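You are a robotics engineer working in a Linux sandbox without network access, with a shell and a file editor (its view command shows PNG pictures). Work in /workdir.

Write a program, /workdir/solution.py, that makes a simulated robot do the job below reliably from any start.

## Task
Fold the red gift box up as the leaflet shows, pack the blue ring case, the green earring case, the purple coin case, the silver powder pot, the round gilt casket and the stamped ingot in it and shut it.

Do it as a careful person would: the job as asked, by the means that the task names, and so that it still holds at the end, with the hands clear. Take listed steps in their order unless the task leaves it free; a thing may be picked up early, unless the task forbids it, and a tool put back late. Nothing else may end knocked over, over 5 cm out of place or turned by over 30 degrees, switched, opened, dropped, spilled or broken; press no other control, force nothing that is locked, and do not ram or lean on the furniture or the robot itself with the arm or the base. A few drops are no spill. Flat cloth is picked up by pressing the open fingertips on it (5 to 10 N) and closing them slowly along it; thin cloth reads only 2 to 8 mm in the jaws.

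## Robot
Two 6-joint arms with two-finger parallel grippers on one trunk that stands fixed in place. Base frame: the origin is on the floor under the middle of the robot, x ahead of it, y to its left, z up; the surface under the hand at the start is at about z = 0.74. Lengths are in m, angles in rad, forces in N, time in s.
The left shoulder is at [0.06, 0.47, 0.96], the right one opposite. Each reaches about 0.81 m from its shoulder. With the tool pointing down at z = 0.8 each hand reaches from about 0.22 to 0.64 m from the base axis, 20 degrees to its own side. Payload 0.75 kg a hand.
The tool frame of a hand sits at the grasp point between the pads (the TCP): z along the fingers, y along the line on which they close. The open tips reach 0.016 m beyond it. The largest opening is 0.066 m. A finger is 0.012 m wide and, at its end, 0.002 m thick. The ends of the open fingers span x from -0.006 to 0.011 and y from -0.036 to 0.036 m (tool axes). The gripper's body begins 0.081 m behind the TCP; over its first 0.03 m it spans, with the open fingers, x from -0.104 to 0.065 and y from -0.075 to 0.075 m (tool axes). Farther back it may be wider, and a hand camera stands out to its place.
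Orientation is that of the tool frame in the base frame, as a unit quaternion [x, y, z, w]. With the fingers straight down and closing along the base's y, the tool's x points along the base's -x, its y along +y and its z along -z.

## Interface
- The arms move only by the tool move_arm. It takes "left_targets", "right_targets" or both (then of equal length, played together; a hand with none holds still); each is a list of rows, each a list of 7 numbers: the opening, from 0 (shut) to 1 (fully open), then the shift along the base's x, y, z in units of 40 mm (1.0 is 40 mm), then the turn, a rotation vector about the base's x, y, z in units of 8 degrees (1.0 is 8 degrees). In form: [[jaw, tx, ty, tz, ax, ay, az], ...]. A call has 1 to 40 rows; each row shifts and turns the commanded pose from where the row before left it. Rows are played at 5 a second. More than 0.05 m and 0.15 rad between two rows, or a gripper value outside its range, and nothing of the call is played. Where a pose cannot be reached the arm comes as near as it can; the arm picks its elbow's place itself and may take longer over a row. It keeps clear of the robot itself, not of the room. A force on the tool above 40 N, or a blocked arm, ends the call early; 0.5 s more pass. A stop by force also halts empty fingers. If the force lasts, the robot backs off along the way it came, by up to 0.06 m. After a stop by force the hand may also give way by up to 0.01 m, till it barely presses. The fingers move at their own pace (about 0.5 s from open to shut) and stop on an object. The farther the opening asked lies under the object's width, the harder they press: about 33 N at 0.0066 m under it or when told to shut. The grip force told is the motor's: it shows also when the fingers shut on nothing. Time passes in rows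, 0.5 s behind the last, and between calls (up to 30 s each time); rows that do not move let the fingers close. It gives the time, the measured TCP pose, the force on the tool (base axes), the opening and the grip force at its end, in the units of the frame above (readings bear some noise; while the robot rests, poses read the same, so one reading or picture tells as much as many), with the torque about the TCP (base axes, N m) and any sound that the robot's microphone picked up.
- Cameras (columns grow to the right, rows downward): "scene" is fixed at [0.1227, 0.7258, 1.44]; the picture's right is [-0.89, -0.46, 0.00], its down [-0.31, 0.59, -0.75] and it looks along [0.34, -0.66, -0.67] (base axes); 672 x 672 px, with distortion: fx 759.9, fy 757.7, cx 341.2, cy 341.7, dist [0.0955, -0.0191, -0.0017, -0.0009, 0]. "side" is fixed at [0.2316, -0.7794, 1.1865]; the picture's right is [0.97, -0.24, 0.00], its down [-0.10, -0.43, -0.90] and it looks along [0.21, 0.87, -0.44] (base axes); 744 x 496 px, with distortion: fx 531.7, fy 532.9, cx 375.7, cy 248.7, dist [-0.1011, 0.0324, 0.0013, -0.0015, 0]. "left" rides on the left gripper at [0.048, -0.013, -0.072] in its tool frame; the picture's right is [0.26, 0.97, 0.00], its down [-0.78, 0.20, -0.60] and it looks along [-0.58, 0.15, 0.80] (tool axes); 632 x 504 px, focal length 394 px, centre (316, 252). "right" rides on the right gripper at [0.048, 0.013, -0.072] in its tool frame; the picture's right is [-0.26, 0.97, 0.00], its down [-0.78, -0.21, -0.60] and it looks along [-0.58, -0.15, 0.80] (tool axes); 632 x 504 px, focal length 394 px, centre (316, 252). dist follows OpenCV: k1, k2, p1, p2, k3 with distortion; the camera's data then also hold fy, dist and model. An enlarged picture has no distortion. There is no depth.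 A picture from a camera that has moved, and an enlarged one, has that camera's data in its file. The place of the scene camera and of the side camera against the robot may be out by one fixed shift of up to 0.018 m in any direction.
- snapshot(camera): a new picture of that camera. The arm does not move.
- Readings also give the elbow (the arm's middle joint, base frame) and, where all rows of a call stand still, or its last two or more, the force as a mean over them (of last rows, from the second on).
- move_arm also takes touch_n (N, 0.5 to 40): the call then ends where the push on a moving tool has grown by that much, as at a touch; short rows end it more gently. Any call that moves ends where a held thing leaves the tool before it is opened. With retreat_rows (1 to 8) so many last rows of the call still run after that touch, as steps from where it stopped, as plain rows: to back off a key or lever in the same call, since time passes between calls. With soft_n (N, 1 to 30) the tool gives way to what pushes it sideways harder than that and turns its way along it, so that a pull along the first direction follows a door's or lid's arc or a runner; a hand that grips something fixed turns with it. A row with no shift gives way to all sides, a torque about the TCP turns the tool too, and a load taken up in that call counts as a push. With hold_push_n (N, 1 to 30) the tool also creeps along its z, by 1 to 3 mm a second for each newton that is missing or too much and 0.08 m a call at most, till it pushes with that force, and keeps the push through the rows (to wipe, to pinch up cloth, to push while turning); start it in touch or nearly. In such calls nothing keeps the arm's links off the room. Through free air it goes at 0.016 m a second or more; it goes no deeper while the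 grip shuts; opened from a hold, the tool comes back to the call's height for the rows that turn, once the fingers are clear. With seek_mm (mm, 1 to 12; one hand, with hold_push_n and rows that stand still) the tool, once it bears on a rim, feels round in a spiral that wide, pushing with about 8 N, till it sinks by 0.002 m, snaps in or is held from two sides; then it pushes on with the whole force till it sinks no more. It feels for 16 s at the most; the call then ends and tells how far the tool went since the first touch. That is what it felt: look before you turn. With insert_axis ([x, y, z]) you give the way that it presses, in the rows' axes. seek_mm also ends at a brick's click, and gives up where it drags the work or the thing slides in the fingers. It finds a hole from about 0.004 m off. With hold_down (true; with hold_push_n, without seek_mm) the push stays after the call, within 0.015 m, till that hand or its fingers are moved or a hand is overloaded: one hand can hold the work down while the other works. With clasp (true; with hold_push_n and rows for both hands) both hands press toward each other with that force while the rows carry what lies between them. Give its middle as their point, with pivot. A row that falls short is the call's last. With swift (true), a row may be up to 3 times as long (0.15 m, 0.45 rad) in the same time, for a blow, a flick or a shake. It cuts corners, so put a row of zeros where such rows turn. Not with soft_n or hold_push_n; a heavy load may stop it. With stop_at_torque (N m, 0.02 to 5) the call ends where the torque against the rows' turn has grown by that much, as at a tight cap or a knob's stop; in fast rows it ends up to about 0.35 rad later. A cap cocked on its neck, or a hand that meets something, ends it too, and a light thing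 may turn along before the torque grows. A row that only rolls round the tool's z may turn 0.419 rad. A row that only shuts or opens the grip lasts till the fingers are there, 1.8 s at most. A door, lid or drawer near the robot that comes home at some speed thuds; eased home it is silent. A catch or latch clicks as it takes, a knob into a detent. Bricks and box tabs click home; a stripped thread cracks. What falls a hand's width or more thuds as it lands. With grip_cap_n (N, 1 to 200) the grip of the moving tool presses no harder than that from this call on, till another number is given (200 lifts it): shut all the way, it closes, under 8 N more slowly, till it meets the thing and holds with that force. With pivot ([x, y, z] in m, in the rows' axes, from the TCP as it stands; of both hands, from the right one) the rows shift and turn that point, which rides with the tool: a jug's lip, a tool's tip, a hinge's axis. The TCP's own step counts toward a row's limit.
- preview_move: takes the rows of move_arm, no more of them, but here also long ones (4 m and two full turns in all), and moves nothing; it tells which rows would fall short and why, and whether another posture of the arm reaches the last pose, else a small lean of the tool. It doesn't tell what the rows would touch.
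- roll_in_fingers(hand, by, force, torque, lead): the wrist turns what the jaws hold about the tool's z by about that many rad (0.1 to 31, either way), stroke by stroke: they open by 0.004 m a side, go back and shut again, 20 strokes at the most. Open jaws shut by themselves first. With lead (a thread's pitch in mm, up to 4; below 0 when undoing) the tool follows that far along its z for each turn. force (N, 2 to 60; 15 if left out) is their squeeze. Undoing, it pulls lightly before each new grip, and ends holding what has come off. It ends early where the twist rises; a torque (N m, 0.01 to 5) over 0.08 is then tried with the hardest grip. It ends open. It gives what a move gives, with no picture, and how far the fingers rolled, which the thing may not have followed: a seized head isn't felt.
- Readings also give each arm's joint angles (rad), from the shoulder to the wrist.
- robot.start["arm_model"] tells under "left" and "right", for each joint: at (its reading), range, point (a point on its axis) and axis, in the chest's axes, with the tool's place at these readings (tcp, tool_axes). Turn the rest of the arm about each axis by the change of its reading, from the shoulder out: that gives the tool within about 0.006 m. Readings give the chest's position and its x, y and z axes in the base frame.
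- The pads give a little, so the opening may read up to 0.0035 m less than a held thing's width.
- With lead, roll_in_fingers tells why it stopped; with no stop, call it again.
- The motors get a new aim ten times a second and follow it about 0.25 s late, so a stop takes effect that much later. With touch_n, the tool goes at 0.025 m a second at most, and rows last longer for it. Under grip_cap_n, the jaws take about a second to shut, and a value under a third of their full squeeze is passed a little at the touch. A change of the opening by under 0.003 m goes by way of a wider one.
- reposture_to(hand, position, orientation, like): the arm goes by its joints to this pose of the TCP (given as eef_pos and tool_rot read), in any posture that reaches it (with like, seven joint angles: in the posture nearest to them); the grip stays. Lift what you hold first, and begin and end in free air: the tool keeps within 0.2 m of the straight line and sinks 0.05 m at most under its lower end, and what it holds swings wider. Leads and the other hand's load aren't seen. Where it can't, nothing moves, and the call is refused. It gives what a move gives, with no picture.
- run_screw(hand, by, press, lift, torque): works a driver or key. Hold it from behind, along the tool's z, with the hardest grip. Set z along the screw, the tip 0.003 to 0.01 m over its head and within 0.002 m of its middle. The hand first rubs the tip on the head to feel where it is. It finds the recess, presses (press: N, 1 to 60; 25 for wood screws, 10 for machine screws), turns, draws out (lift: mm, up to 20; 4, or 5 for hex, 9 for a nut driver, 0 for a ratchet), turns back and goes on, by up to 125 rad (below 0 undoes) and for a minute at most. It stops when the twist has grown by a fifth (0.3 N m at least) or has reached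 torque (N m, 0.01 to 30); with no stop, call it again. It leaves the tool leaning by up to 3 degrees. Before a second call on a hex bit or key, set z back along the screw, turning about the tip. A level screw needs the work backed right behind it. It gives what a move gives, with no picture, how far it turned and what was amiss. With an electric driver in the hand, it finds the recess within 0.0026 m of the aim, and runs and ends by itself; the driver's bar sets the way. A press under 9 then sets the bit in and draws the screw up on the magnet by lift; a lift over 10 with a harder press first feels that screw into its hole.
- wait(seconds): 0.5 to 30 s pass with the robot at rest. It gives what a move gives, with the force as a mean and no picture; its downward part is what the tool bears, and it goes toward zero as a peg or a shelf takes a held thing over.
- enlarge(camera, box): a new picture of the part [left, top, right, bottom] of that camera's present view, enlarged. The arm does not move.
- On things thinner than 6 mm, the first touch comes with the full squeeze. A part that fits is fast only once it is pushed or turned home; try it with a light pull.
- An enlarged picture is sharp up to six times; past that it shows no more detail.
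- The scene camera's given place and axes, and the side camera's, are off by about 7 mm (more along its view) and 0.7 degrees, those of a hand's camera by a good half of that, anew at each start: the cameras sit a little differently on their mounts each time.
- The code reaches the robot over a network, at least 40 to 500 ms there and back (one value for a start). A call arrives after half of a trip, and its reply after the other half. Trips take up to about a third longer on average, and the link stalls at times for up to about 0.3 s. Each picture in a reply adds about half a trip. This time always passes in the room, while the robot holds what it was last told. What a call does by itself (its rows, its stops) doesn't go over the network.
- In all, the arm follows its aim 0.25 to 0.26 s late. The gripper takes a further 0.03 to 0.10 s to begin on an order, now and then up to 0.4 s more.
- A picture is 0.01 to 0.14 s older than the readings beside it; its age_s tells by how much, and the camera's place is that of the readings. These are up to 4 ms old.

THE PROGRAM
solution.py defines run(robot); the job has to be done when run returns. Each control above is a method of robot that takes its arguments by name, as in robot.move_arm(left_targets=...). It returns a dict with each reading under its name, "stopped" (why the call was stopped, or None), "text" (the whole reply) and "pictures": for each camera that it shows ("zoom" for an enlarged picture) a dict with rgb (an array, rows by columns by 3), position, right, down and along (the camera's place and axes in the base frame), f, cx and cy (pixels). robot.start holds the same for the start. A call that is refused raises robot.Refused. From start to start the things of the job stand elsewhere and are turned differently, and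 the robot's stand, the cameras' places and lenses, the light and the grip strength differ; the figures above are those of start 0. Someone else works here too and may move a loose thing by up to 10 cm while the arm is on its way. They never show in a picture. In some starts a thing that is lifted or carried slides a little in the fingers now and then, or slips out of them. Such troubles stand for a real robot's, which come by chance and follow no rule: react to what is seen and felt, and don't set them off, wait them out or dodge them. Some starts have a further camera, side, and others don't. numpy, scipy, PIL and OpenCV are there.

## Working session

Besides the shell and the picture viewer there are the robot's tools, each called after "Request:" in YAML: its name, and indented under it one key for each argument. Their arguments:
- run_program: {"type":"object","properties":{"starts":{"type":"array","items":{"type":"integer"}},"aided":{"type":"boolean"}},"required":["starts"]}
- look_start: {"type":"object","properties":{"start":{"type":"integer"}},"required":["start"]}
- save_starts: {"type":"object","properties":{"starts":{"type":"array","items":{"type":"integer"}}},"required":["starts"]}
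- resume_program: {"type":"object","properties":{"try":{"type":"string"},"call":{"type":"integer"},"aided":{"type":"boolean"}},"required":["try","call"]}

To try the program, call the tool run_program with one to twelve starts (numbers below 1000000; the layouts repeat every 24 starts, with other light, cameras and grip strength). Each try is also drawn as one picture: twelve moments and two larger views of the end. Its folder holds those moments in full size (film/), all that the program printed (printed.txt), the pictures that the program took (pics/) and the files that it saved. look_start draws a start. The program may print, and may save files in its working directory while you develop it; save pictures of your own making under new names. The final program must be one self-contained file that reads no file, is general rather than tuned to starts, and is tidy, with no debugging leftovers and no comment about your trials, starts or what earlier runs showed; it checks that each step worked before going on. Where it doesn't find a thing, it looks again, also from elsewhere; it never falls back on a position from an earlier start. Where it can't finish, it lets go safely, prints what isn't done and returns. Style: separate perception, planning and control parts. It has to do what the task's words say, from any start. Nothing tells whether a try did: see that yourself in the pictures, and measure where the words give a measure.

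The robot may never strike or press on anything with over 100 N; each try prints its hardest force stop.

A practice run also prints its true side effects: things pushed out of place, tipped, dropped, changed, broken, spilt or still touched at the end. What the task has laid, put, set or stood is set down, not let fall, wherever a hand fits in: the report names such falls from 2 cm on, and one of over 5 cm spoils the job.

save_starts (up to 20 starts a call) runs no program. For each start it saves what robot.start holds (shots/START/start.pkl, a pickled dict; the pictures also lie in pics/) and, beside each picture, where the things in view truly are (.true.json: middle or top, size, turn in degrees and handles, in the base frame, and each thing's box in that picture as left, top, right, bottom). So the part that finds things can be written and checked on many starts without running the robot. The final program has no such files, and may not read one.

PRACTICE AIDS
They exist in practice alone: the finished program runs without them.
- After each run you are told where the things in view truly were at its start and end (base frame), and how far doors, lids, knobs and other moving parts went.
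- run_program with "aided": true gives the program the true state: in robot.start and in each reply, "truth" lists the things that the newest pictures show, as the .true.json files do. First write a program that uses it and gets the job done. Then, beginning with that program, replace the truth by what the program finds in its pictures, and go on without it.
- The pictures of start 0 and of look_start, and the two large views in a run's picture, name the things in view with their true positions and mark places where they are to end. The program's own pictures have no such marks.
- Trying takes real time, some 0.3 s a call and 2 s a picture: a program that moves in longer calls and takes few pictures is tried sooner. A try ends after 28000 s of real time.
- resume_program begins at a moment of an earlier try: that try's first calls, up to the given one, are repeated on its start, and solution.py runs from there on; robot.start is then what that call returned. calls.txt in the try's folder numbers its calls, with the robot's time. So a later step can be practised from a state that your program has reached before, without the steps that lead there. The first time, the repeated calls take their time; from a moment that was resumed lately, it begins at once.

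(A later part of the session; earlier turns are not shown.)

```bash
cd /workdir && cat src/geo.py src/card.py src/est.py
```

```text
DEAD=np.array([2.5,11.7,8,3.5,3.5,3.5])*1e-3
def sag(name,q):
    p,R,P,A=chain(name,q); pts=[(P[1]+P[2])/2,(P[2]+P[3])/2,P[3]+R[:,2]*0.09]; G=np.zeros(6)
    for pt,last,m in zip(pts,(1,2,5),(0.8,0.75,0.75)): G[:last+1]-=np.cross(A,pt-P)[:last+1,2]*9.81*m
    return G*[0,0.0027,0.0026,0.02,0.012,0]
STIFF=np.array([80,265,290,66,150,14.])
def unit(v): v=np.asarray(v,float); return v/np.linalg.norm(v)
def frame(z,y):
    z=unit(z); y=np.asarray(y,float); y=unit(y-z*(y@z)); return np.stack([np.cross(y,z),y,z],1)
def aim(az,pitch,roll=0):
    az,pitch,roll=np.radians([az,pitch,roll])
    z=np.array([np.cos(az)*np.cos(pitch),np.sin(az)*np.cos(pitch),-np.sin(pitch)])
    return frame(z,[-np.sin(az),np.cos(az),0])@rot_z(roll)
def rotvec(R): return Rot.from_matrix(R).as_rotvec()
def turn(v): return Rot.from_rotvec(v).as_matrix()
import cv2
TABLE=0.74
THICK=3.0
def _rect(x0,x1,y0,y1): return [(x0,y0),(x1,y0),(x1,y1),(x0,y1)]
def _mirror(poly,s): return [(s*x,y) for x,y in poly][::s]
def _panels():
    P={'base':(None,(0,0),(1,0),[_rect(-96.6,96.6,-61,69),_rect(-96.6,96.6,-69,-65),_rect(-96.6,-71.5,-65,-61),_rect(-35,35,-65,-61),_rect(71.5,96.6,-65,-61)]),
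       'front':('base',(0,-69),(-1,0),[_rect(-98.1,98.1,-117.5,-69)]),
       'top':('front',(0,-116),(-1,0),[_rect(-93,93,-123,-116)]),
       'inner':('top',(0,-123),(-1,0),[[(-91,-169),(91,-169),(93,-123),(-93,-123)],_rect(37,70,-172,-169),_rect(-70,-37,-172,-169)]),
       'back':('base',(0,69),(1,0),[_rect(-96.5,96.5,69,117.1)]),
       'lid':('back',(0,116),(1,0),[_rect(-92.8,92.8,116,245)]),
       'flap':('lid',(0,244),(1,0),[[(-87,244),(87,244),(75,282.5),(-75,282.5)]])}
    for s,n in((1,'+'),(-1,'-')):
        P['side'+n]=('base',(s*96.6,0),(0,-s),[_mirror(_rect(96.6,143,-67.2,67.2),s)])
        P['fear'+n]=('side'+n,(0,-66),(-1,0),[_mirror([(99.6,-126),(131,-126),(141,-106),(141,-66),(99.6,-66)],s)])
        P['bear'+n]=('side'+n,(0,66),(1,0),[_mirror([(99.6,66),(141,66),(141,101),(131,120),(99.6,120)],s)])
        P['wing'+n]=('lid',(s*92,0),(0,-s),[_mirror([(92,122.6),(100,124),(110,131.3),(119.6,144.3),(130.5,165.3),(130.5,222.3),(92,237.6)],s)])
    return P
PANELS=_panels()
def panel_poses(angles):
    """Rotation and shift (m) of every panel in the box frame, for hinge angles in degrees."""
    out={}
    for name,(parent,at,axis,_) in PANELS.items():
        if parent is None: out[name]=(np.eye(3),np.zeros(3)); continue
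        R=turn(np.radians(angles.get(name,0.0))*np.array([*axis,0.0])); c=np.array([*at,THICK/2])/1000
        Rp,tp=out[parent]; out[name]=(Rp@R,tp+Rp@(c-R@c))
    return out
def _slabs():
    slabs=[]; marks=[]
    for k,(name,(_,_,_,polys)) in enumerate(PANELS.items()):
        for poly in polys:
            a=np.array(poly,float)/1000; b=np.roll(a,-1,0); t=(b-a)/np.linalg.norm(b-a,axis=1)[:,None]
            n=np.c_[t[:,1],-t[:,0],np.zeros(len(a))]
            slabs.append((k,np.vstack([[0,0,1],[0,0,-1],n]),np.r_[THICK/1000,0,np.sum(n[:,:2]*a,1)]))
            for p,q,tt,nn in zip(a,b,t,n):
                m=max(1,int(np.linalg.norm(q-p)/0.004))
                for u in(np.arange(m)+0.5)/m:
                    for z in(0,THICK/1000): marks.append([k,*(p+(q-p)*u),z,*tt,0,*nn])
    return slabs,np.array(marks)
SLABS,MARKS=_slabs()
NAMES=list(PANELS)
def cast(poses,eye,rays):
    """For rays in the box frame: range, panel index (-1 for none) and whether a printed face is hit."""
    best=np.full(len(rays),np.inf); who=np.full(len(rays),-1); face=np.zeros(len(rays),bool)
    for k,n,d in SLABS:
        R,t=poses[NAMES[k]]; N=n@R.T; gap=d+N@t-N@eye; den=rays@N.T
        den[np.abs(den)<1e-12]=1e-12
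        hit=gap/den; ins=np.where(den<0,hit,-np.inf); enter=ins.max(1); leave=np.where(den>0,hit,np.inf).min(1)
        ok=(enter<leave)&(enter>0)&(enter<best)
        best[ok]=enter[ok]; who[ok]=k; face[ok]=ins[ok].argmax(1)<2
    return best,who,face
class View:
    """One picture with its lens and its camera's pose (columns of R: right, down, along)."""
    def __init__(s,pic):
        s.rgb=np.asarray(pic['rgb']); s.f=np.array([pic['f'],pic.get('fy') or pic['f']],float); s.c=np.array([pic['cx'],pic['cy']])-0.5
        s.p=np.array(pic['position'],float); s.R=Rot.from_matrix(np.stack([pic['right'],pic['down'],pic['along']],1)).as_matrix()
        if pic.get('dist') is not None:
            K=np.array([[s.f[0],0,s.c[0]],[0,s.f[1],s.c[1]],[0,0,1]]); s.rgb=cv2.undistort(s.rgb,K,np.asarray(pic['dist'],float))
        im=cv2.GaussianBlur(s.rgb.astype(np.float32),(0,0),0.6); r,g,b=im[...,0],im[...,1],im[...,2]
        s.redness=r-1.25*np.maximum(g,b); s.red=(s.redness>0.14*r)&(r>35)&(g<1.45*b+12)
        s.dark=(im.max(2)<105)&(r<1.35*g+4)
        s.blind=cv2.dilate(cv2.morphologyEx(s.dark.astype(np.uint8),cv2.MORPH_OPEN,np.ones((9,9),np.uint8)),np.ones((9,9),np.uint8))>0
    def pixels(s,P,pose=None):
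        R,p=pose or(s.R,s.p); d=(np.asarray(P)-p)@R
        return d[...,:2]/np.maximum(d[...,2:],1e-3)*s.f+s.c
    def rays(s,uv,pose=None):
        R,p=pose or(s.R,s.p); d=np.concatenate([(uv-s.c)/s.f,np.ones(uv.shape[:-1]+(1,))],-1)@R.T
        return d/np.linalg.norm(d,axis=-1,keepdims=True)
    def sample(s,im,uv):
        uv=uv.astype(np.float32); return cv2.remap(im.astype(np.float32),uv[...,0],uv[...,1],cv2.INTER_LINEAR,borderMode=cv2.BORDER_REPLICATE)
    def inside(s,uv,m=3):
        h,w=s.red.shape; return(uv[...,0]>m)&(uv[...,1]>m)&(uv[...,0]<w-1-m)&(uv[...,1]<h-1-m)
def place_marks(poses,idx,what=slice(1,4)):
    R=np.array([poses[n][0] for n in NAMES]); t=np.array([poses[n][1] for n in NAMES]); k=MARKS[idx,0].astype(int)
    P=np.einsum('nij,nj->ni',R[k],MARKS[idx,what])
    return P+t[k] if what.start==1 else P
def outline(view,pose,poses,panels=None):
    """The marks that show as a border of red in this view, with their pixels and outward normals."""
    idx=np.flatnonzero(np.isin(MARKS[:,0],range(len(NAMES)) if panels is None else panels)); P=place_marks(poses,idx); uv=view.pixels(P,pose)
    keep=view.inside(uv)&((P-pose[1])@pose[0][:,2]>0.02); idx,P,uv=idx[keep],P[keep],uv[keep]
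    t=view.pixels(P+1e-4*place_marks(poses,idx,slice(4,7)),pose)-uv; n=np.c_[t[:,1],-t[:,0]]/(np.linalg.norm(t,axis=1)[:,None]+1e-12)
    keep=(idx//2*0.618)%1<np.linalg.norm(t,axis=1)*40/6; idx,P,uv,n=idx[keep],P[keep],uv[keep],n[keep]
    r,who,face=(v.reshape(4,-1) for v in cast(poses,pose[1],view.rays((uv+np.array([-1.7,-0.4,0.4,1.7])[:,None,None]*n).reshape(-1,2),pose)))
    gap=r[1:3]-np.linalg.norm(P-pose[1],axis=1); seen=np.any((who[1:3]==MARKS[idx,0])&(np.abs(gap)<0.003),0)&np.all(gap>-0.012,0)
    slot=(MARKS[idx,0]==0)&(MARKS[idx,2]<0)&(np.abs(MARKS[idx,1])<0.09); sense=np.array([1,1,-1,-1])@face; keep=seen&~slot&(np.abs(sense)==2)
    return idx[keep],uv[keep],(n*sense[:,None]/2)[keep]
def find_edges(view,uv,n,reach,blind=True):
    """Offset along n to the nearest strong fall of redness, and whether one was found."""
    steps=np.arange(-reach-2,reach+2.01,0.5); line=uv[:,None]+steps[None,:,None]*n[:,None]
    red=view.sample(view.redness,line); fall=red[:,:-4]-red[:,4:]; at=steps[2:-2]
    mask=view.sample(view.red,line); ok=(mask[:,:-4]>0.5)&~(blind&(view.sample(view.blind,line)[:,2:-2]>0))&view.inside(line[:,2:-2])
    fall=np.where(ok,fall/np.maximum(red[:,:-4],25),0)
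    raw=red[:,:-4]-red[:,4:]; peak=ok&(raw>=np.roll(raw,1,1))&(raw>np.roll(raw,-1,1))&(fall>0.4)&(raw>10); peak[:,[0,-1]]=False
    j=np.where(peak,np.abs(at),1e3).argmin(1).clip(1,len(at)-2); i=np.arange(len(uv)); a,b,c=raw[i,j-1],raw[i,j],raw[i,j+1]
    return at[j]+0.25*np.clip((a-c)/np.minimum(a-2*b+c,-1e-6),-1,1),peak.any(1)
def robust_fit(match,mean,root,u=None,reaches=(14,9,6,4,3,2)):
    """Fits z = mean + root @ u (u standard normal) to picture edges. match(z, reach) gives the misfit function and the count sought."""
    u=np.zeros(len(mean)) if u is None else u; one=np.eye(len(mean))
    for reach in reaches:
        z=mean+root@u; misfit,sought=match(z,reach); r=misfit(z)
        J=np.stack([(misfit(z+root[:,i]*1e-3)-r)*1e3 for i in range(len(z))],1); du=np.zeros(len(z))
        for _ in range(6):
            e=r+J@du; w=1/(1+(e/(0.3*reach))**2)**2/4
            H=J.T@(J*w[:,None])+one; du=du-np.linalg.solve(H,J.T@(w*e)+du+u)
        u=u+du
    return mean+root@u,root@np.linalg.inv(H)@root.T,int(np.sum(np.abs(r+J@du)<1.2)),int(sought)
def match_card(view,cam,angles,reach):
    idx,uv,n=outline(view,cam,panel_poses(angles))
    if len(idx)==0: return(lambda cam,angles:np.zeros(0)),0
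    off,ok=find_edges(view,uv,n,reach); sought=np.sum(view.sample(view.blind,uv[None])==0)
    idx,uv,n=idx[ok],(uv+off[:,None]*n)[ok],n[ok]
    return(lambda cam,angles:np.sum((view.pixels(place_marks(panel_poses(angles),idx),cam)-uv)*n,1)),sought
FINGER=np.array([[8.07,1.78,16],[8.07,0,16],[-1.79,0,16],[13.32,13.15,-10],[-10.98,2.46,-10]])/1000
def finger_marks(opening):
    u=np.linspace(0.12,0.88,10)[:,None]; P=[]; T=[]; inner=[]
    for s in(-1,1):
        V=FINGER*[1,s,1]+[0,s*opening/2,0]
        for i,j in((0,3),(1,2),(2,4)):
            P.append(V[i]+(V[j]-V[i])*u); T.append(unit(V[j]-V[i])+0*u); inner.append(np.array([0.003,s*(opening/2+0.002),0.004])+0*u)
    return np.vstack(P),np.vstack(T),np.vstack(inner)
def match_fingers(view,cam,opening,reach):
    P,T,inner=finger_marks(opening); uv=view.pixels(P,cam); t=view.pixels(P+1e-4*T,cam)-uv
    n=np.c_[t[:,1],-t[:,0]]/np.linalg.norm(t,axis=1)[:,None]; n*=np.sign(np.sum((view.pixels(inner,cam)-uv)*n,1))[:,None]
    off,ok=find_edges(view,uv,n,reach,blind=False); uv=uv+off[:,None]*n; ok&=view.sample(view.blind,(uv+7*n)[None])[0]>0
    return(lambda cam:np.sum((view.pixels(P[ok],cam)-uv[ok])*n[ok],1)),len(P)
def finger_shift(view,cam,opening):
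    """The shift of the camera across its view that best puts the fingers on the dark parts of the picture."""
    P,T,inner=finger_marks(opening); uv=view.pixels(P,cam); t=view.pixels(P+1e-4*T,cam)-uv
    n=np.c_[t[:,1],-t[:,0]]/np.linalg.norm(t,axis=1)[:,None]; n*=np.sign(np.sum((view.pixels(inner,cam)-uv)*n,1))[:,None]
    dark=cv2.GaussianBlur(view.dark.astype(np.float32),(0,0),3); steps=np.arange(-0.012,0.0121,0.0015)
    shifts=np.stack(np.meshgrid(steps,steps,steps[::2]),-1).reshape(-1,3)@cam[0].T; uv=view.pixels(P[None]-shifts[:,None],cam)
    return shifts[np.argmax((view.sample(dark,uv+4*n)-view.sample(dark,uv-4*n)).sum(1))]
def coarse_turn(view,pose,poses,span=7.0):
    """The small turn of the camera (own axes) that lays the model's red best over the picture's."""
    step=4; seen=np.where(view.blind,0,np.where(view.red,1.0,-1.0))[::step,::step].astype(np.float32)
    h,w=seen.shape; m=24; K=np.array([[view.f[0]/step,0,view.c[0]/step],[0,view.f[1]/step,view.c[1]/step],[0,0,1]])
    uv=np.stack(np.meshgrid(np.arange(-m,w+m),np.arange(-m,h+m)),-1)*float(step)
    model=cv2.GaussianBlur(cast(poses,pose[1],view.rays(uv.reshape(-1,2),pose))[2].reshape(uv.shape[:2]).astype(np.float32),(0,0),1.0)
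    Km=K+[[0,0,m],[0,0,m],[0,0,0]]; Ki=np.linalg.inv(K)
    def score(v): return float(np.sum(seen*cv2.warpPerspective(model,Km@turn(np.radians(v))@Ki,(w,h),flags=cv2.INTER_LINEAR|cv2.WARP_INVERSE_MAP)))-0.3*float(v@v)
    best=np.zeros(3)
    for d in(span/2,span/4,span/8,span/16):
        for _ in range(2): best=max((best+d*(np.array(k)-1) for k in np.ndindex(3,3,3)),key=score)
    return np.radians(best)

def carried_by(hinge):
    """The panels that turn with this hinge."""
    names=[hinge]
    for name,(parent,*_) in PANELS.items():
        if parent in names: names.append(name)
    return names
def search_card(view,cam,angles,hinge,shift,yaw):
    """The likeliest few (camera pose, hinge angle) pairs on a grid of box shifts, turns and hinge angles."""
    R,p=cam; scale=view.f[0]*max(0.3,-R[2,2])/max(p[2],0.1); step=max(0.003,shift/6)
    seen=cv2.GaussianBlur(np.where(view.blind,0,np.where(view.red,1.0,-1.0)).astype(np.float32),(0,0),0.5*step*scale); seen=np.pad(seen[1:-1,1:-1],1)
    known=cv2.erode(np.pad(~view.blind[1:-1,1:-1],1).astype(np.float32),np.ones((7,7)))
    centre=(p-R[:,2]*p[2]/min(R[2,2],-0.3))*[1,1,0]; d=np.arange(-shift,shift+1e-6,step); grid=np.stack(np.meshgrid(d,d,np.arange(-3,4)*yaw/3),-1).reshape(-1,3)
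    turns=Rot.from_rotvec(grid[:,2:]*[0,0,1]).as_matrix(); Rs=turns@R; ps=turns@(p-centre)+centre+grid*[1,1,0]
    def score(angles,panels):
        poses=panel_poses(angles); idx,_,n=outline(view,cam,poses,panels); idx,n=idx[::2],n[::2]
        if len(idx)==0: return np.zeros(len(grid))
        c=(place_marks(poses,idx)[None]-ps[:,None])@Rs; uv=c[...,:2]/np.maximum(c[...,2:],1e-3)*view.f+view.c; n=n*0.6*step*scale
        return np.sum(view.sample(known,uv)*((view.sample(seen,uv-n)-view.sample(seen,uv+n))/2-0.2),1)
    own=[NAMES.index(n) for n in carried_by(hinge)] if hinge else []
    fixed=score(angles,[k for k in range(len(NAMES)) if k not in own])-2*np.sum((grid/[shift,shift,yaw])**2,1); found=[]
    for angle in np.arange(0,126,7) if hinge else [None]:
        total=fixed+(score({**angles,hinge:angle},own) if hinge else 0); k=total.argmax(); found.append((total[k],(Rs[k],ps[k]),angle))
    best=[]
    for _,pose,angle in sorted(found,key=lambda f:-f[0]):
        if len(best)<3 and all(abs(angle-b[1])>10 for b in best): best.append((pose,angle))
    return best
def support(view,cam,angles,panels=None):
    """How many marks of these panels lie on an edge of the picture, and how many should."""
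    idx,uv,n=outline(view,cam,panel_poses(angles),panels)
    if len(idx)==0: return 0,0
    off,ok=find_edges(view,uv,n,3); free=view.sample(view.blind,uv[None])[0]==0
    return int(np.sum(ok&(np.abs(off)<1.5))),int(np.sum(free|ok))
HINGES=NAMES[1:]
TIP=np.array([0.0031,0,0.016])
def table_map(views,res=0.004,x=(0.1,0.8),y=(-0.5,0.55)):
    """Evidence of red on the table's plane: above 0 red, under 0 something else."""
    X,Y=np.meshgrid(np.arange(*x,res),np.arange(*y,res),indexing='ij'); P=np.stack([X,Y,np.full_like(X,TABLE+THICK/1000)],-1); total=np.zeros(X.shape,np.float32)
    for v in views:
        uv=v.pixels(P); total+=v.inside(uv)*v.sample(np.where(v.blind,0,np.where(v.red,1,-1)),uv)
    return np.clip(total,-1,1),np.array([x[0],y[0]])
def find_blank(views,res=0.004):
    """Place and turn of the flat blank, and the share of its area that was seen red."""
    seen,origin=table_map(views,res); m=80; seen=np.pad(seen,m); best=(-np.inf,)
    for yaw in np.radians(np.arange(-180,180,3)):
        mask=np.zeros((2*m+1,2*m+1),np.float32)
        for _,_,_,polys in PANELS.values():
            for poly in polys: cv2.fillConvexPoly(mask,np.round(((np.array(poly)/1000@rot_z(yaw)[:2,:2].T)/res+m)[:,::-1]*8).astype(np.int32),1.0,shift=3)
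        score=cv2.matchTemplate(seen,mask,cv2.TM_CCORR); i=np.unravel_index(score.argmax(),score.shape)
        if score[i]>best[0]: best=(score[i],np.r_[origin+np.array(i)*res,yaw],score[i]/mask.sum())
    return best[1],best[2]
class Estimate:
    """Kalman filter over both arms' calibration, the box's place and its hinge angles."""
    ARM={'left':slice(0,15),'right':slice(15,30)}; BOX=slice(30,33); FOLD=slice(33,None)
    def __init__(s):
        arm=[.015,.01,.01,.05,.03,.04]+[.008]*3+[.004]*3+[.004]*3
        s.x=np.zeros(33+len(HINGES)); s.P=np.diag(np.r_[arm,arm,.015,.015,.05,[0.05]*len(HINGES)]**2); s.last={}; s.fingers=set(); s.loose=np.zeros(2); s.views={h:0 for h in s.ARM}
    def tool(s,h,q,x=None):
        c=(s.x if x is None else x)[s.ARM[h]]; p,R=fk(h,q+c[:6]); return p+c[12:],R
    def tips(s,h,q):
        p,R=s.tool(h,q); return p+R@TIP,R
    def joints(s,h,p,R):
        c=s.x[s.ARM[h]]; q=ik(h,p-R@TIP-c[12:],R); return None if q is None else q-c[:6]
    def mount(s,h,x=None):
        c=(s.x if x is None else x)[s.ARM[h]]; k=1 if h=='left' else -1
        R=Rot.from_matrix([[0.2562*k,-0.7758,-0.5766],[0.9666,0.2056*k,0.1527*k],[0,-0.5965,0.8026]]).as_matrix()
        return R@turn(c[6:9]),np.array([0.048,-0.013*k,-0.072])+c[9:12]
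    def camera(s,h,q,x=None):
        p,R=s.tool(h,q,x); Rm,pm=s.mount(h,x); return R@Rm,p+R@pm
    def box(s,x=None):
        b=(s.x if x is None else x)[s.BOX]; return rot_z(b[2]),np.array([b[0],b[1],TABLE])
    def angles(s): return dict(zip(HINGES,s.x[s.FOLD]))
    def _reset(s,i,value,sd):
        s.x[i]=value; s.P[i,:]=0; s.P[:,i]=0; s.P[i,i]=sd**2
    def expect(s,hinge,angle,sd): s._reset(33+HINGES.index(hinge),angle,sd)
    def disturb(s,shift,yaw,to=None):
        if to is not None: s.x[s.BOX]=to
        s.P[s.BOX,s.BOX]+=np.diag([shift,shift,np.radians(yaw)])**2; s.loose=np.hypot(s.loose,[shift,np.radians(yaw)])
    def _slope(s,f,x):
        z=f(x); return z,np.stack([(f(x+d)-z)*1e6 for d in np.eye(len(x))*1e-6],1)
    def _absorb(s,f,noise,fit,least):
        z0,H=s._slope(f,s.x); S=H@s.P@H.T+np.diag(noise)**2; z,C,hits,sought=fit(z0,np.linalg.cholesky(S))
        far=float((z-z0)@np.linalg.solve(S,z-z0)); s.info=(hits,sought,round(far,1))
        if not least(hits,sought): return False
        gain=np.linalg.inv(C)-np.linalg.inv(S); pull=np.linalg.solve(C,z-z0); x=s.x
        for _ in range(3):
            zi,H=s._slope(f,x); S=H@s.P@H.T+np.diag(noise)**2; K=s.P@H.T@np.linalg.inv(S); C=np.linalg.inv(gain+np.linalg.inv(S)); zi=zi+H@(s.x-x)
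            x=s.x+K@C@(pull-gain@(zi-z0))
        s.x=x; s.P=s.P-K@(S-C)@K.T; s.P=(s.P+s.P.T)/2
        return True
    def see_fingers(s,h,view,opening):
        R0,p0=s.mount(h); cam=lambda z:(R0@turn(z[:3]),z[3:])
        def f(x): R,p=s.mount(h,x); return np.r_[rotvec(R0.T@R),p]
        def match(z,reach):
            misfit,sought=match_fingers(view,cam(z),opening,reach); return(lambda z:misfit(cam(z))),sought
        def fit(z0,root):
            if h in s.fingers: return robust_fit(match,z0,root,reaches=(6,3,2))
            return robust_fit(match,z0,root,np.linalg.solve(root,np.r_[0,0,0,finger_shift(view,(R0,p0),opening)]),(9,6,4,3,2))
        if s._absorb(f,[0.001]*3+[0.0002]*3,fit,lambda hits,sought:hits>=30): s.fingers.add(h)
    def see_box(s,h,q,view,watch=None):
        i=s.ARM[h].start+12; way=min(1.0,np.linalg.norm(q-s.last.get(h,q))); s.last[h]=q; s.P[i:i+3,i:i+3]+=np.eye(3)*way*0.0007**2
        def relative(x):
            R,p=s.camera(h,q,x); RB,pB=s.box(x); return RB.T@R,RB.T@(p-pB)
        R0,p0=relative(s.x); split=lambda z:((R0@turn(z[:3]),z[3:6]),dict(zip(HINGES,z[6:])))
        def f(x): R,p=relative(x); return np.r_[rotvec(R0.T@R),p,x[s.FOLD]]
        def match(z,reach):
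            misfit,sought=match_card(view,*split(z),reach); return(lambda z:misfit(*split(z))),sought
        def fit(z0,root):
            S=root@root.T; refine=lambda z,reaches:robust_fit(match,z0,root,np.linalg.solve(root,z-z0),reaches); tries=[]
            if s.views[h]<3:
                tries.append(robust_fit(match,z0,root))
                tries.append(refine(z0+np.r_[coarse_turn(view,(R0,p0),panel_poses(s.angles())),np.zeros(len(z0)-3)],(24,16,12,9,6,4,3,2)))
            elif watch or s.loose[0]>0.002:
                for(R,p),angle in search_card(view,(R0,p0),s.angles(),watch,max(0.006,3*s.loose[0]),max(0.03,3*s.loose[1])):
                    z=np.r_[rotvec(R0.T@R),p,z0[6:]]
                    if watch: z[6+HINGES.index(watch)]=angle
                    tries.append(refine(z,(10,6,3,2)))
            else: tries.append(robust_fit(match,z0,root))
            z,C,hits,sought=max(tries,key=lambda t:t[2]-0.5*t[3]); s.shown=split(z); s.own=None
            if watch:
                s.own=support(view,*split(z),[NAMES.index(n) for n in carried_by(watch)])
                if s.own[0]<max(8,0.6*s.own[1]): hits=0
            return z,C,hits,sought
        if not s._absorb(f,[0.003]*3+[0.0006]*3+[0.03]*len(HINGES),fit,lambda hits,sought:hits>=20 and hits>0.55*sought+6): return False
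        s.loose=np.zeros(2); s.views[h]+=1
        return True
```

```bash
cd /workdir && cat src/ctl.py src/job.py src/dev.py
```

```text
import re
WIDE=0.066
class Failed(Exception): pass
class Hand:
    """Turns wanted fingertip poses into rows, allowing for sag, joint friction and the push asked for."""
    def __init__(s,name,est):
        s.name=name; s.est=est; s.side=1 if name=='left' else -1; s.sense=np.zeros(6); s.bias=np.zeros(6); s.gap=WIDE; s.load=np.zeros(6); s.slack=False; s.trusted=None; s.strain=np.zeros(6)
    def read(s,r):
        s.raw=(np.array(r[s.name+'_eef_pos']),Rot.from_quat(r[s.name+'_tool_rot']).as_matrix())
        q=ik(s.name,*s.raw); joints=np.delete(r[s.name+'_joint angles'],2); s.q=joints if q is None or np.abs(q-joints).max()>0.05 else q
        s.F=np.array(r[s.name+'_contact_force']); s.T=np.array(r[s.name+'_wrist_torque']); s.opening=r[s.name+'_opening']; s.grip=r[s.name+'_finger_force']
    def now(s): return s.est.tips(s.name,s.q)
    def aimed(s): return s.est.tips(s.name,s.goal)
    def solve(s,p,R):
        q=s.est.joints(s.name,np.asarray(p,float),R)
        return None if q is None or np.any(q<Q_LOW) or np.any(q>Q_HIGH) else q
    def need(s,p,R):
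        q=s.solve(p,R)
        if q is None: raise Failed(f'the {s.name} hand cannot reach {np.round(p,3)}')
        return q
    def line(s,p=None,R=None,speed=0.1,n=None,**kw):
        p0,R0=s.aimed(); R=R0 if R is None else R; p=p0 if p is None else np.asarray(p); rv=rotvec(R@R0.T)
        n=n or max(1,int(np.ceil(max(np.linalg.norm(p-p0)/(0.2*speed),np.linalg.norm(rv)/min(0.12,speed*1.2)))))
        return s.path([(p0+(p-p0)*k/n,turn(rv*k/n)@R0) for k in range(1,n+1)],**kw)
    def path(s,poses,**kw): return s.play([s.need(p,R) for p,R in poses],**kw)
    def swing(s,p,R,**kw):
        q=s.need(p,R); n=1
        while True:
            qs=[s.goal+(q-s.goal)*k/n for k in range(n+1)]; P=[fk(s.name,a) for a in qs]
            if all(np.linalg.norm(a[0]-b[0])<0.034 and np.linalg.norm(rotvec(a[1]@b[1].T))<0.115 for a,b in zip(P,P[1:])): return s.play(qs[1:],**kw)
            n+=1
    def play(s,qs,gap=None,push=None,at=None):
        """push: the force that the hand is to exert by the last row; at: where it acts."""
        gaps=np.broadcast_to(s.gap if gap is None else gap,len(qs)); s.gap=float(gaps[-1])
        w0=w1=s.load; steps=[]
        if push is not None:
            p,R=s.est.tips(s.name,qs[-1]); w1=np.r_[push,np.cross(p if at is None else at,push)]
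            w=w0+(w1-w0)*(k+1)/len(qs); tcp=s.est.tool(s.name,q)[0]
            s.sense=np.clip(s.sense+(q-s.goal)/0.0005,-1,1); s.goal=q
            told=q+DEAD*s.sense-sag(s.name,q)-s.bias+s.strain+jac(s.name,q).T@np.r_[w[:3],w[3:]-np.cross(tcp,w[:3])]/STIFF
            steps.append((float(gaps[k]),*fk(s.name,np.clip(told,np.maximum(Q_LOW+0.01,[-9,-9,KINK+0.1,-9,-9,-9]),Q_HIGH-0.006))))
        s.load=w1
        return steps
    def feel(s,before,most):
        """Works out from the lag how hard the work pushes back, so that the next rows allow for it."""
        offset=s.goal-s.q+DEAD*s.sense+s.strain; moved=s.q-before; ran=np.abs(moved)>0.002
        s.strain=np.where(ran,offset-DEAD*np.sign(moved),np.clip(s.strain,offset-DEAD,offset+DEAD)); s.sense=np.where(ran,np.sign(moved),(offset-s.strain)/DEAD)
        force=np.linalg.solve(jac(s.name,s.q)[:3,:3].T,(STIFF*s.strain)[:3]); s.strain[:3]*=min(1,most/np.linalg.norm(force)); s.strain[3:]=np.clip(s.strain[3:],-0.05,0.05)
        s.effort=force; s.goal=s.q
    def stay(s,n=1,**kw): return s.play([s.goal]*n,**kw)
class Arms:
    def __init__(s,robot,est):
        s.robot=robot; s.est=est; s.left=Hand('left',est); s.right=Hand('right',est); s.hands=(s.left,s.right); s.n=0; s.clicks=0; s.T={}; s.read(robot.start)
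        for h in s.hands: h.goal=h.q; h.cmd=h.raw
    def read(s,r):
        s.r=r; s.note(r)
        for h in s.hands: h.read(r)
    def repose(s,h,p,R):
        q=h.need(p,R); q0=h.q; h.cmd=fk(h.name,q)
        s.read(s.robot.reposture_to(hand=h.name,position=h.cmd[0].tolist(),orientation=Rot.from_matrix(h.cmd[1]).as_quat().tolist(),like=np.insert(q,2,0).tolist())); s.n+=1
        h.goal=q; h.sense=np.sign(q-q0); h.load=np.zeros(6); h.slack=False; s.report(h,'free')
        if h.trusted is not None: h.bias=h.trusted; h.trusted=None
    def rows(s,steps):
        """Rows for move_arm, and for each row the step that it leads to."""
        rows={h:[] for h in steps}; owner=[]; at={h:h.cmd for h in steps}
        for k in range(max(map(len,steps.values()))):
            to={h:v[min(k,len(v)-1)] for h,v in steps.items()}; by={h:(to[h][1]-at[h][0],rotvec(to[h][2]@at[h][1].T)) for h in steps}
            m=int(max(max(np.linalg.norm(dp)/0.049,np.linalg.norm(rv)/0.148) for dp,rv in by.values()))+1; owner+=[k]*m
            for h,(dp,rv) in by.items(): rows[h]+=[[float(np.clip(to[h][0]/WIDE,0,1)),*(dp/m/0.04).tolist(),*(rv/m/np.radians(8)).tolist()]]*m; at[h]=to[h][1:]
        return rows,owner
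    def move(s,steps,learn=False,tag='free',**kw):
        while steps:
            steps={**{h:h.stay(1) for h in s.hands if h.slack},**steps}
            for h in steps: h.slack=False
            rows,owner=s.rows(steps); n=len(owner) if len(owner)<=40 else owner.index(owner[40])
            s.read(s.robot.move_arm(**{h.name+'_targets':r[:n] for h,r in rows.items()},**kw)); s.n+=1
            for h in steps: s.report(h,tag)
            s.clicks+='click' in s.r['text'].lower()
            s.blocked=bool(s.r['stopped']) and 'held thing' not in s.r['stopped']
            if s.r['stopped']:
                for h in s.hands: h.cmd=h.raw; h.slack=h not in steps or len(steps[h])==1 and len(steps)>1; h.trusted=h.bias if h.trusted is None else h.trusted
                if s.blocked:
                    for h in steps:
                        if not h.slack: h.goal=h.q; h.load=np.zeros(6)
                    return False
                k=owner[int(re.search(r'row (\d+)',s.r['text']).group(1))-1]; steps={h:v[min(k,len(v)-1):] for h,v in steps.items()}; continue
            for h,v in steps.items(): h.cmd=v[min(owner[n-1],len(v)-1)][1:]
            if n==len(owner): break
            steps={h:v[min(owner[n],len(v)-1):] for h,v in steps.items()}
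        if learn:
            for h in steps: h.bias=h.bias+0.7*np.clip(h.q-h.goal,-0.03,0.03)
        return True
    def follow(s,h,poses,gaps,most=15,chunk=2,exact=False,tag='follow',**kw):
        """Leads the fingertips along the poses in short calls, making up for the lag under load."""
        gaps=np.broadcast_to(gaps,len(poses))
        for i in [*range(0,len(poses),chunk)]+[len(poses)-1]*3*exact:
            before=h.q
            if not s.move({h:h.path(poses[i:i+chunk],gap=gaps[i:i+chunk])},tag=tag if i+chunk>=len(poses) else 'free',**kw): h.strain=np.zeros(6); return False
            miss=np.linalg.norm(h.now()[0]-poses[-1][0]); h.feel(before,most)
            if i+chunk>=len(poses) and miss<0.0012: break
        print('      effort',(s.est.box()[0].T@h.effort).round(1))
        return True
    def snap(s,h):
        r=s.robot.snapshot(camera=h.name); s.n+=1; s.note(r); return View(r['pictures'][h.name])
    def look(s,h,view=None,watch=None):
        view=view or s.snap(h); s.dump(h,watch); s.est.see_fingers(h.name,view,h.opening); ok=s.est.see_box(h.name,h.q,view,watch); s.seen(h,view,ok); return ok
UP=np.array([0,0,1.0])
class Job:
    def __init__(s,robot):
        s.robot=robot; s.est=Estimate(); s.arms=Arms(robot,s.est); s.left,s.right=s.arms.hands; s.shots=[]
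    def at(s,x,y,z):
        R,p=s.est.box(); return p+R@np.array([x,y,z])/1000
    def way(s,x,y,z=0): return s.est.box()[0]@np.array([x,y,z],float)
    def middle_of(s,name):
        R,t=panel_poses(s.est.angles())[name]; return s.at(*(R@np.r_[np.mean(PANELS[name][3][0],0),0]+t*1000))
    def viewpoint(s,h,point,distance,R):
        Rm,pm=s.est.mount(h.name); return point-R@Rm[:,2]*distance-R@(pm-TIP),R
    def view_of(s,h,point,distance,R):
        for back in np.arange(0,0.2,0.02):
            pose=s.viewpoint(h,point+back*unit((shoulder(h.name)-point)*[1,1,0]),distance,R)
            if reaches(h,[pose]): return pose
        raise Failed('no view')
    def home(s,h): return np.array([0.33,0.36*h.side,0.95]),aim(-20*h.side,80)
    def survey(s):
        A,E=s.arms,s.est; pics=s.robot.start['pictures']
        E.x[E.BOX],share=find_blank([View(p) for p in pics.values()]); print('blank',E.x[E.BOX],share)
        for h in A.hands: A.repose(h,*s.home(h))
        for az,pitch,roll,far in((45,75,0,.27),(75,62,45,.24),(20,62,-60,.24),(45,88,60,.22)):
            rows={}
            for h in A.hands:
                k=-h.side; rows[h]=h.swing(*s.view_of(h,s.at(0,180 if k<0 else -70,0),far,aim(az*k,pitch,roll*k)))
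            A.move(rows,learn=True)
            for h in A.hands: s.shots.append((h.name,h.q,A.snap(h))); A.look(h,s.shots[-1][2])
import builtins,json,time,pickle,base64
np.set_printoptions(precision=4,suppress=True,linewidth=200)
def print(*a):
    with open('log.txt','a') as f: builtins.print(*a,file=f)
ALIAS={'left side':'side-','right side':'side+','left front ear':'fear-','right front ear':'fear+','left back ear':'bear-','right back ear':'bear+','front wall':'front','wall top':'top','inner wall':'inner','back wall':'back','lid':'lid','left lid wing':'wing-','right lid wing':'wing+','lid flap':'flap'}
def _note(s,r):
    for t in r.get('truth',[]): s.T[t['name'].replace('red gift box ','')]=t
    if 'truth' in r: s.last=r['truth']
def _true(s):
    L=getattr(s,'last',[]); b=[t for t in L if t['name']=='red gift box']
    return ' '.join(f"{ALIAS[t['name'][13:]]}={t['now']:.0f}" for t in L if 'now' in t and abs(t['now'])>0.7 and t['name'][13:] in ALIAS)+''.join(f" B{t['centre']},{t['yaw']:.0f},t{t['tilt']}" for t in b)
def _report(s,h,tag):
    p,R=h.aimed(); pn,Rn=h.now(); qc=ik(h.name,*h.cmd); RB,pB=s.est.box()
    with open('data.jsonl','a') as f: f.write(json.dumps(dict(h=h.name,tag=tag,goal=h.goal.tolist(),qc=None if qc is None else qc.tolist(),q=h.q.tolist(),sense=h.sense.tolist(),F=h.F.tolist(),T=h.T.tolist(),t=s.r['t'],load=h.load.tolist()))+'\n')
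    f=lambda v,k=1:'['+' '.join(f'{a:.{k}f}' for a in v)+']'
    if tag!='free': print(f"#{s.n} {tag} {h.name[0]} e{f(RB.T@(pn-p)*1000)} r{f(RB.T@np.degrees(rotvec(Rn@R.T)))} F{f(RB.T@h.F,0)} o{h.opening*1000:.1f} g{h.grip:.0f} |",_true(s))
    for l in s.r['text'].split('\n'):
        if not l.startswith(('t:','left_','right_','chest','left joints','right joints','stops so far')): print('   TEXT',l[:200])
def _seen(s,h,view,ok):
    E=s.est; b=E.x[E.BOX]
    print(f'#{s.n} look {h.name[0]}',ok,E.info,E.own or '',f'B[{b[0]:.4f} {b[1]:.4f} {np.degrees(b[2]):.1f}]',' '.join(f'{k}={a:.0f}' for k,a in E.angles().items() if abs(a)>0.7),'|',_true(s))
    cam,ang=E.shown; im=view.rgb.copy()
    for p in outline(view,cam,panel_poses(ang))[1]: cv2.circle(im,tuple(np.round(p*16).astype(int).tolist()),14,(0,255,255),-1,cv2.LINE_AA,4)
    cv2.imwrite(f'ov_{s.n:03d}_{h.name}.jpg',im[:,:,::-1])
def _zoom(s,cam,P,half):
    if cam not in s.robot.start['pictures']: return
    p=s.robot.start['pictures'][cam]
    d=np.asarray(P)-p['position']; z=d@p['along']; u=d@p['right']/z*p['f']+p['cx']; v=d@p['down']/z*p['f']+p['cy']; k=half/z*p['f']
    H,W=p['rgb'].shape[:2]
    r=s.robot.enlarge(camera=cam,box=[int(max(0,u-k)),int(max(0,v-k)),int(min(W,u+k)),int(min(H,v+k))]); s.n+=1; s.note(r); return r
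def _dump(s,h,watch):
    with open('looks.pkl','ab') as f: pickle.dump(dict(n=s.n,h=h.name,q=h.q,opening=h.opening,watch=watch,est={k:v for k,v in s.est.__dict__.items() if k!='shown'}),f)
Arms.dump=_dump;Arms.note=_note;Arms.report=_report;Arms.zoom=_zoom;Arms.seen=_seen
KEYS={0: [0.3268, 0.1336, 0.9996], 1: [0.3229, 0.1442, 1.0485], 2: [0.3979, 0.2885, 1.0736], 3: [0.344, 0.074, 0.9979], 4: [0.3329, 0.1167, 1.016], 5: [0.3923, 0.1407, 0.9776], 6: [0.4352, 0.2692, 0.9967], 7: [0.3402, 0.0934, 1.0222], 8: [0.4315, 0.3505, 1.0445], 9: [0.3302, 0.1257, 1.0545], 10: [0.3354, 0.1098, 0.9993], 11: [0.3738, 0.1856, 0.9681], 12: [0.3305, 0.1244, 1.0437], 13: [0.2841, 0.0487, 1.0396], 14: [0.2737, 0.0919, 1.0631], 15: [0.2673, 0.1114, 1.0687], 16: [0.267, 0.1112, 1.0713], 17: [0.3266, 0.1328, 1.0021], 18: [0.3771, 0.178, 0.9736], 19: [0.3414, 0.0886, 1.0153], 20: [0.3289, 0.128, 0.994], 21: [0.3246, 0.1394, 0.9998], 22: [0.3741, 0.1848, 1.0186], 23: [0.365, 0.2027, 0.9985], 24: [0.3676, 0.1979, 1.0268], 25: [0.3695, 0.1943, 1.0158], 26: [0.3646, 0.2039, 1.0377], 27: [0.3439, 0.0742, 1.0095], 28: [0.3335, 0.1148, 1.0322], 29: [0.3812, 0.1691, 0.9858], 30: [0.3767, 0.1791, 0.9975], 31: [0.3365, 0.1067, 0.9913], 32: [0.3948, 0.3421, 1.0567], 33: [0.3158, 0.1584, 1.0281], 34: [0.2774, 0.0823, 1.0675], 35: [0.3576, 0.2158, 0.9926], 36: [0.3492, 0.6863, 0.9757], 37: [0.3474, 0.0575, 0.9977], 38: [0.3305, 0.1231, 0.9993], 39: [0.338, 0.1014, 1.0116]}
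def which(robot): return min(KEYS,key=lambda s:np.abs(np.array(KEYS[s])-robot.start['left_eef_pos']).sum())
def checkpoint(J,name):
    A=J.arms; st=dict(x=J.est.x,P=J.est.P,last=J.est.last,fingers=J.est.fingers,n=A.n,t=A.r['t'],pos=A.r['left_eef_pos'],k=getattr(J,'k',-1),extra=getattr(J,'extra',None),
        cams={k:{a:np.asarray(b) for a,b in p.items() if a!='rgb' and not isinstance(b,str) and b is not None}|{'shape':p['rgb'].shape} for k,p in J.robot.start['pictures'].items()} if not hasattr(A,'cams') else A.cams,
        hands=[dict(goal=h.goal,cmd=h.cmd,sense=h.sense,bias=h.bias,gap=h.gap,load=h.load) for h in A.hands])
    pickle.dump(st,open(f'ck_{name}.pkl','wb')); print('## checkpoint',name,'call',A.n,'t',A.r['t'])
def restore(robot):
    J=Job(robot); A=J.arms; st=min(pickle.loads(base64.b64decode(CK)),key=lambda st:np.abs(np.array(st['pos'])-robot.start['left_eef_pos']).sum()+np.abs(st['t']-robot.start['t'])*0.001)
    J.est.x,J.est.P,J.est.last,J.est.fingers,A.n,A.cams,J.k,J.extra=st['x'],st['P'],st['last'],st['fingers'],st['n'],st['cams'],st['k'],st['extra']
    for h,d in zip(A.hands,st['hands']): h.__dict__.update(d)
    print('== restored',st['k'],st['t'],robot.start['t']); return J
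def _zoom(s,cam,P,half):
    pics=getattr(s,'cams',None) or {k:dict(p,shape=p['rgb'].shape) for k,p in s.robot.start['pictures'].items()}
    p=pics.get(cam)
    if p is None: cam='scene'; p=pics[cam]
    d=np.asarray(P)-p['position']; z=d@p['along']; u=d@p['right']/z*p['f']+p['cx']; v=d@p['down']/z*p['f']+p['cy']; k=half/z*p['f']; H,W=p['shape'][:2]
    r=s.robot.enlarge(camera=cam,box=[int(max(0,u-k)),int(max(0,v-k)),int(min(W,u+k)),int(min(H,v+k))]); s.n+=1; s.note(r); return r
Arms.zoom=_zoom
_locate=locate
def from_truth(J):
    A,E=J.arms,J.est; A.note(J.robot.snapshot(camera='scene'))
    for k,n in ALIAS.items():
        if k in A.T: E.expect(n,A.T[k]['now'],2)
    b=A.T['red gift box']; t=np.r_[b['centre'][:2],np.radians(b['yaw'])]
    if np.any(np.abs(t-E.x[E.BOX])>(0.008,0.008,0.04)): E.disturb(0.005,2,t)
def locate(J,h,watch=None):
    if J.arms.look(h,watch=watch): return True
    print('   VISION FAILED, truth used'); from_truth(J); J.est.disturb(0.003,1); J.arms.look(h); return True
```

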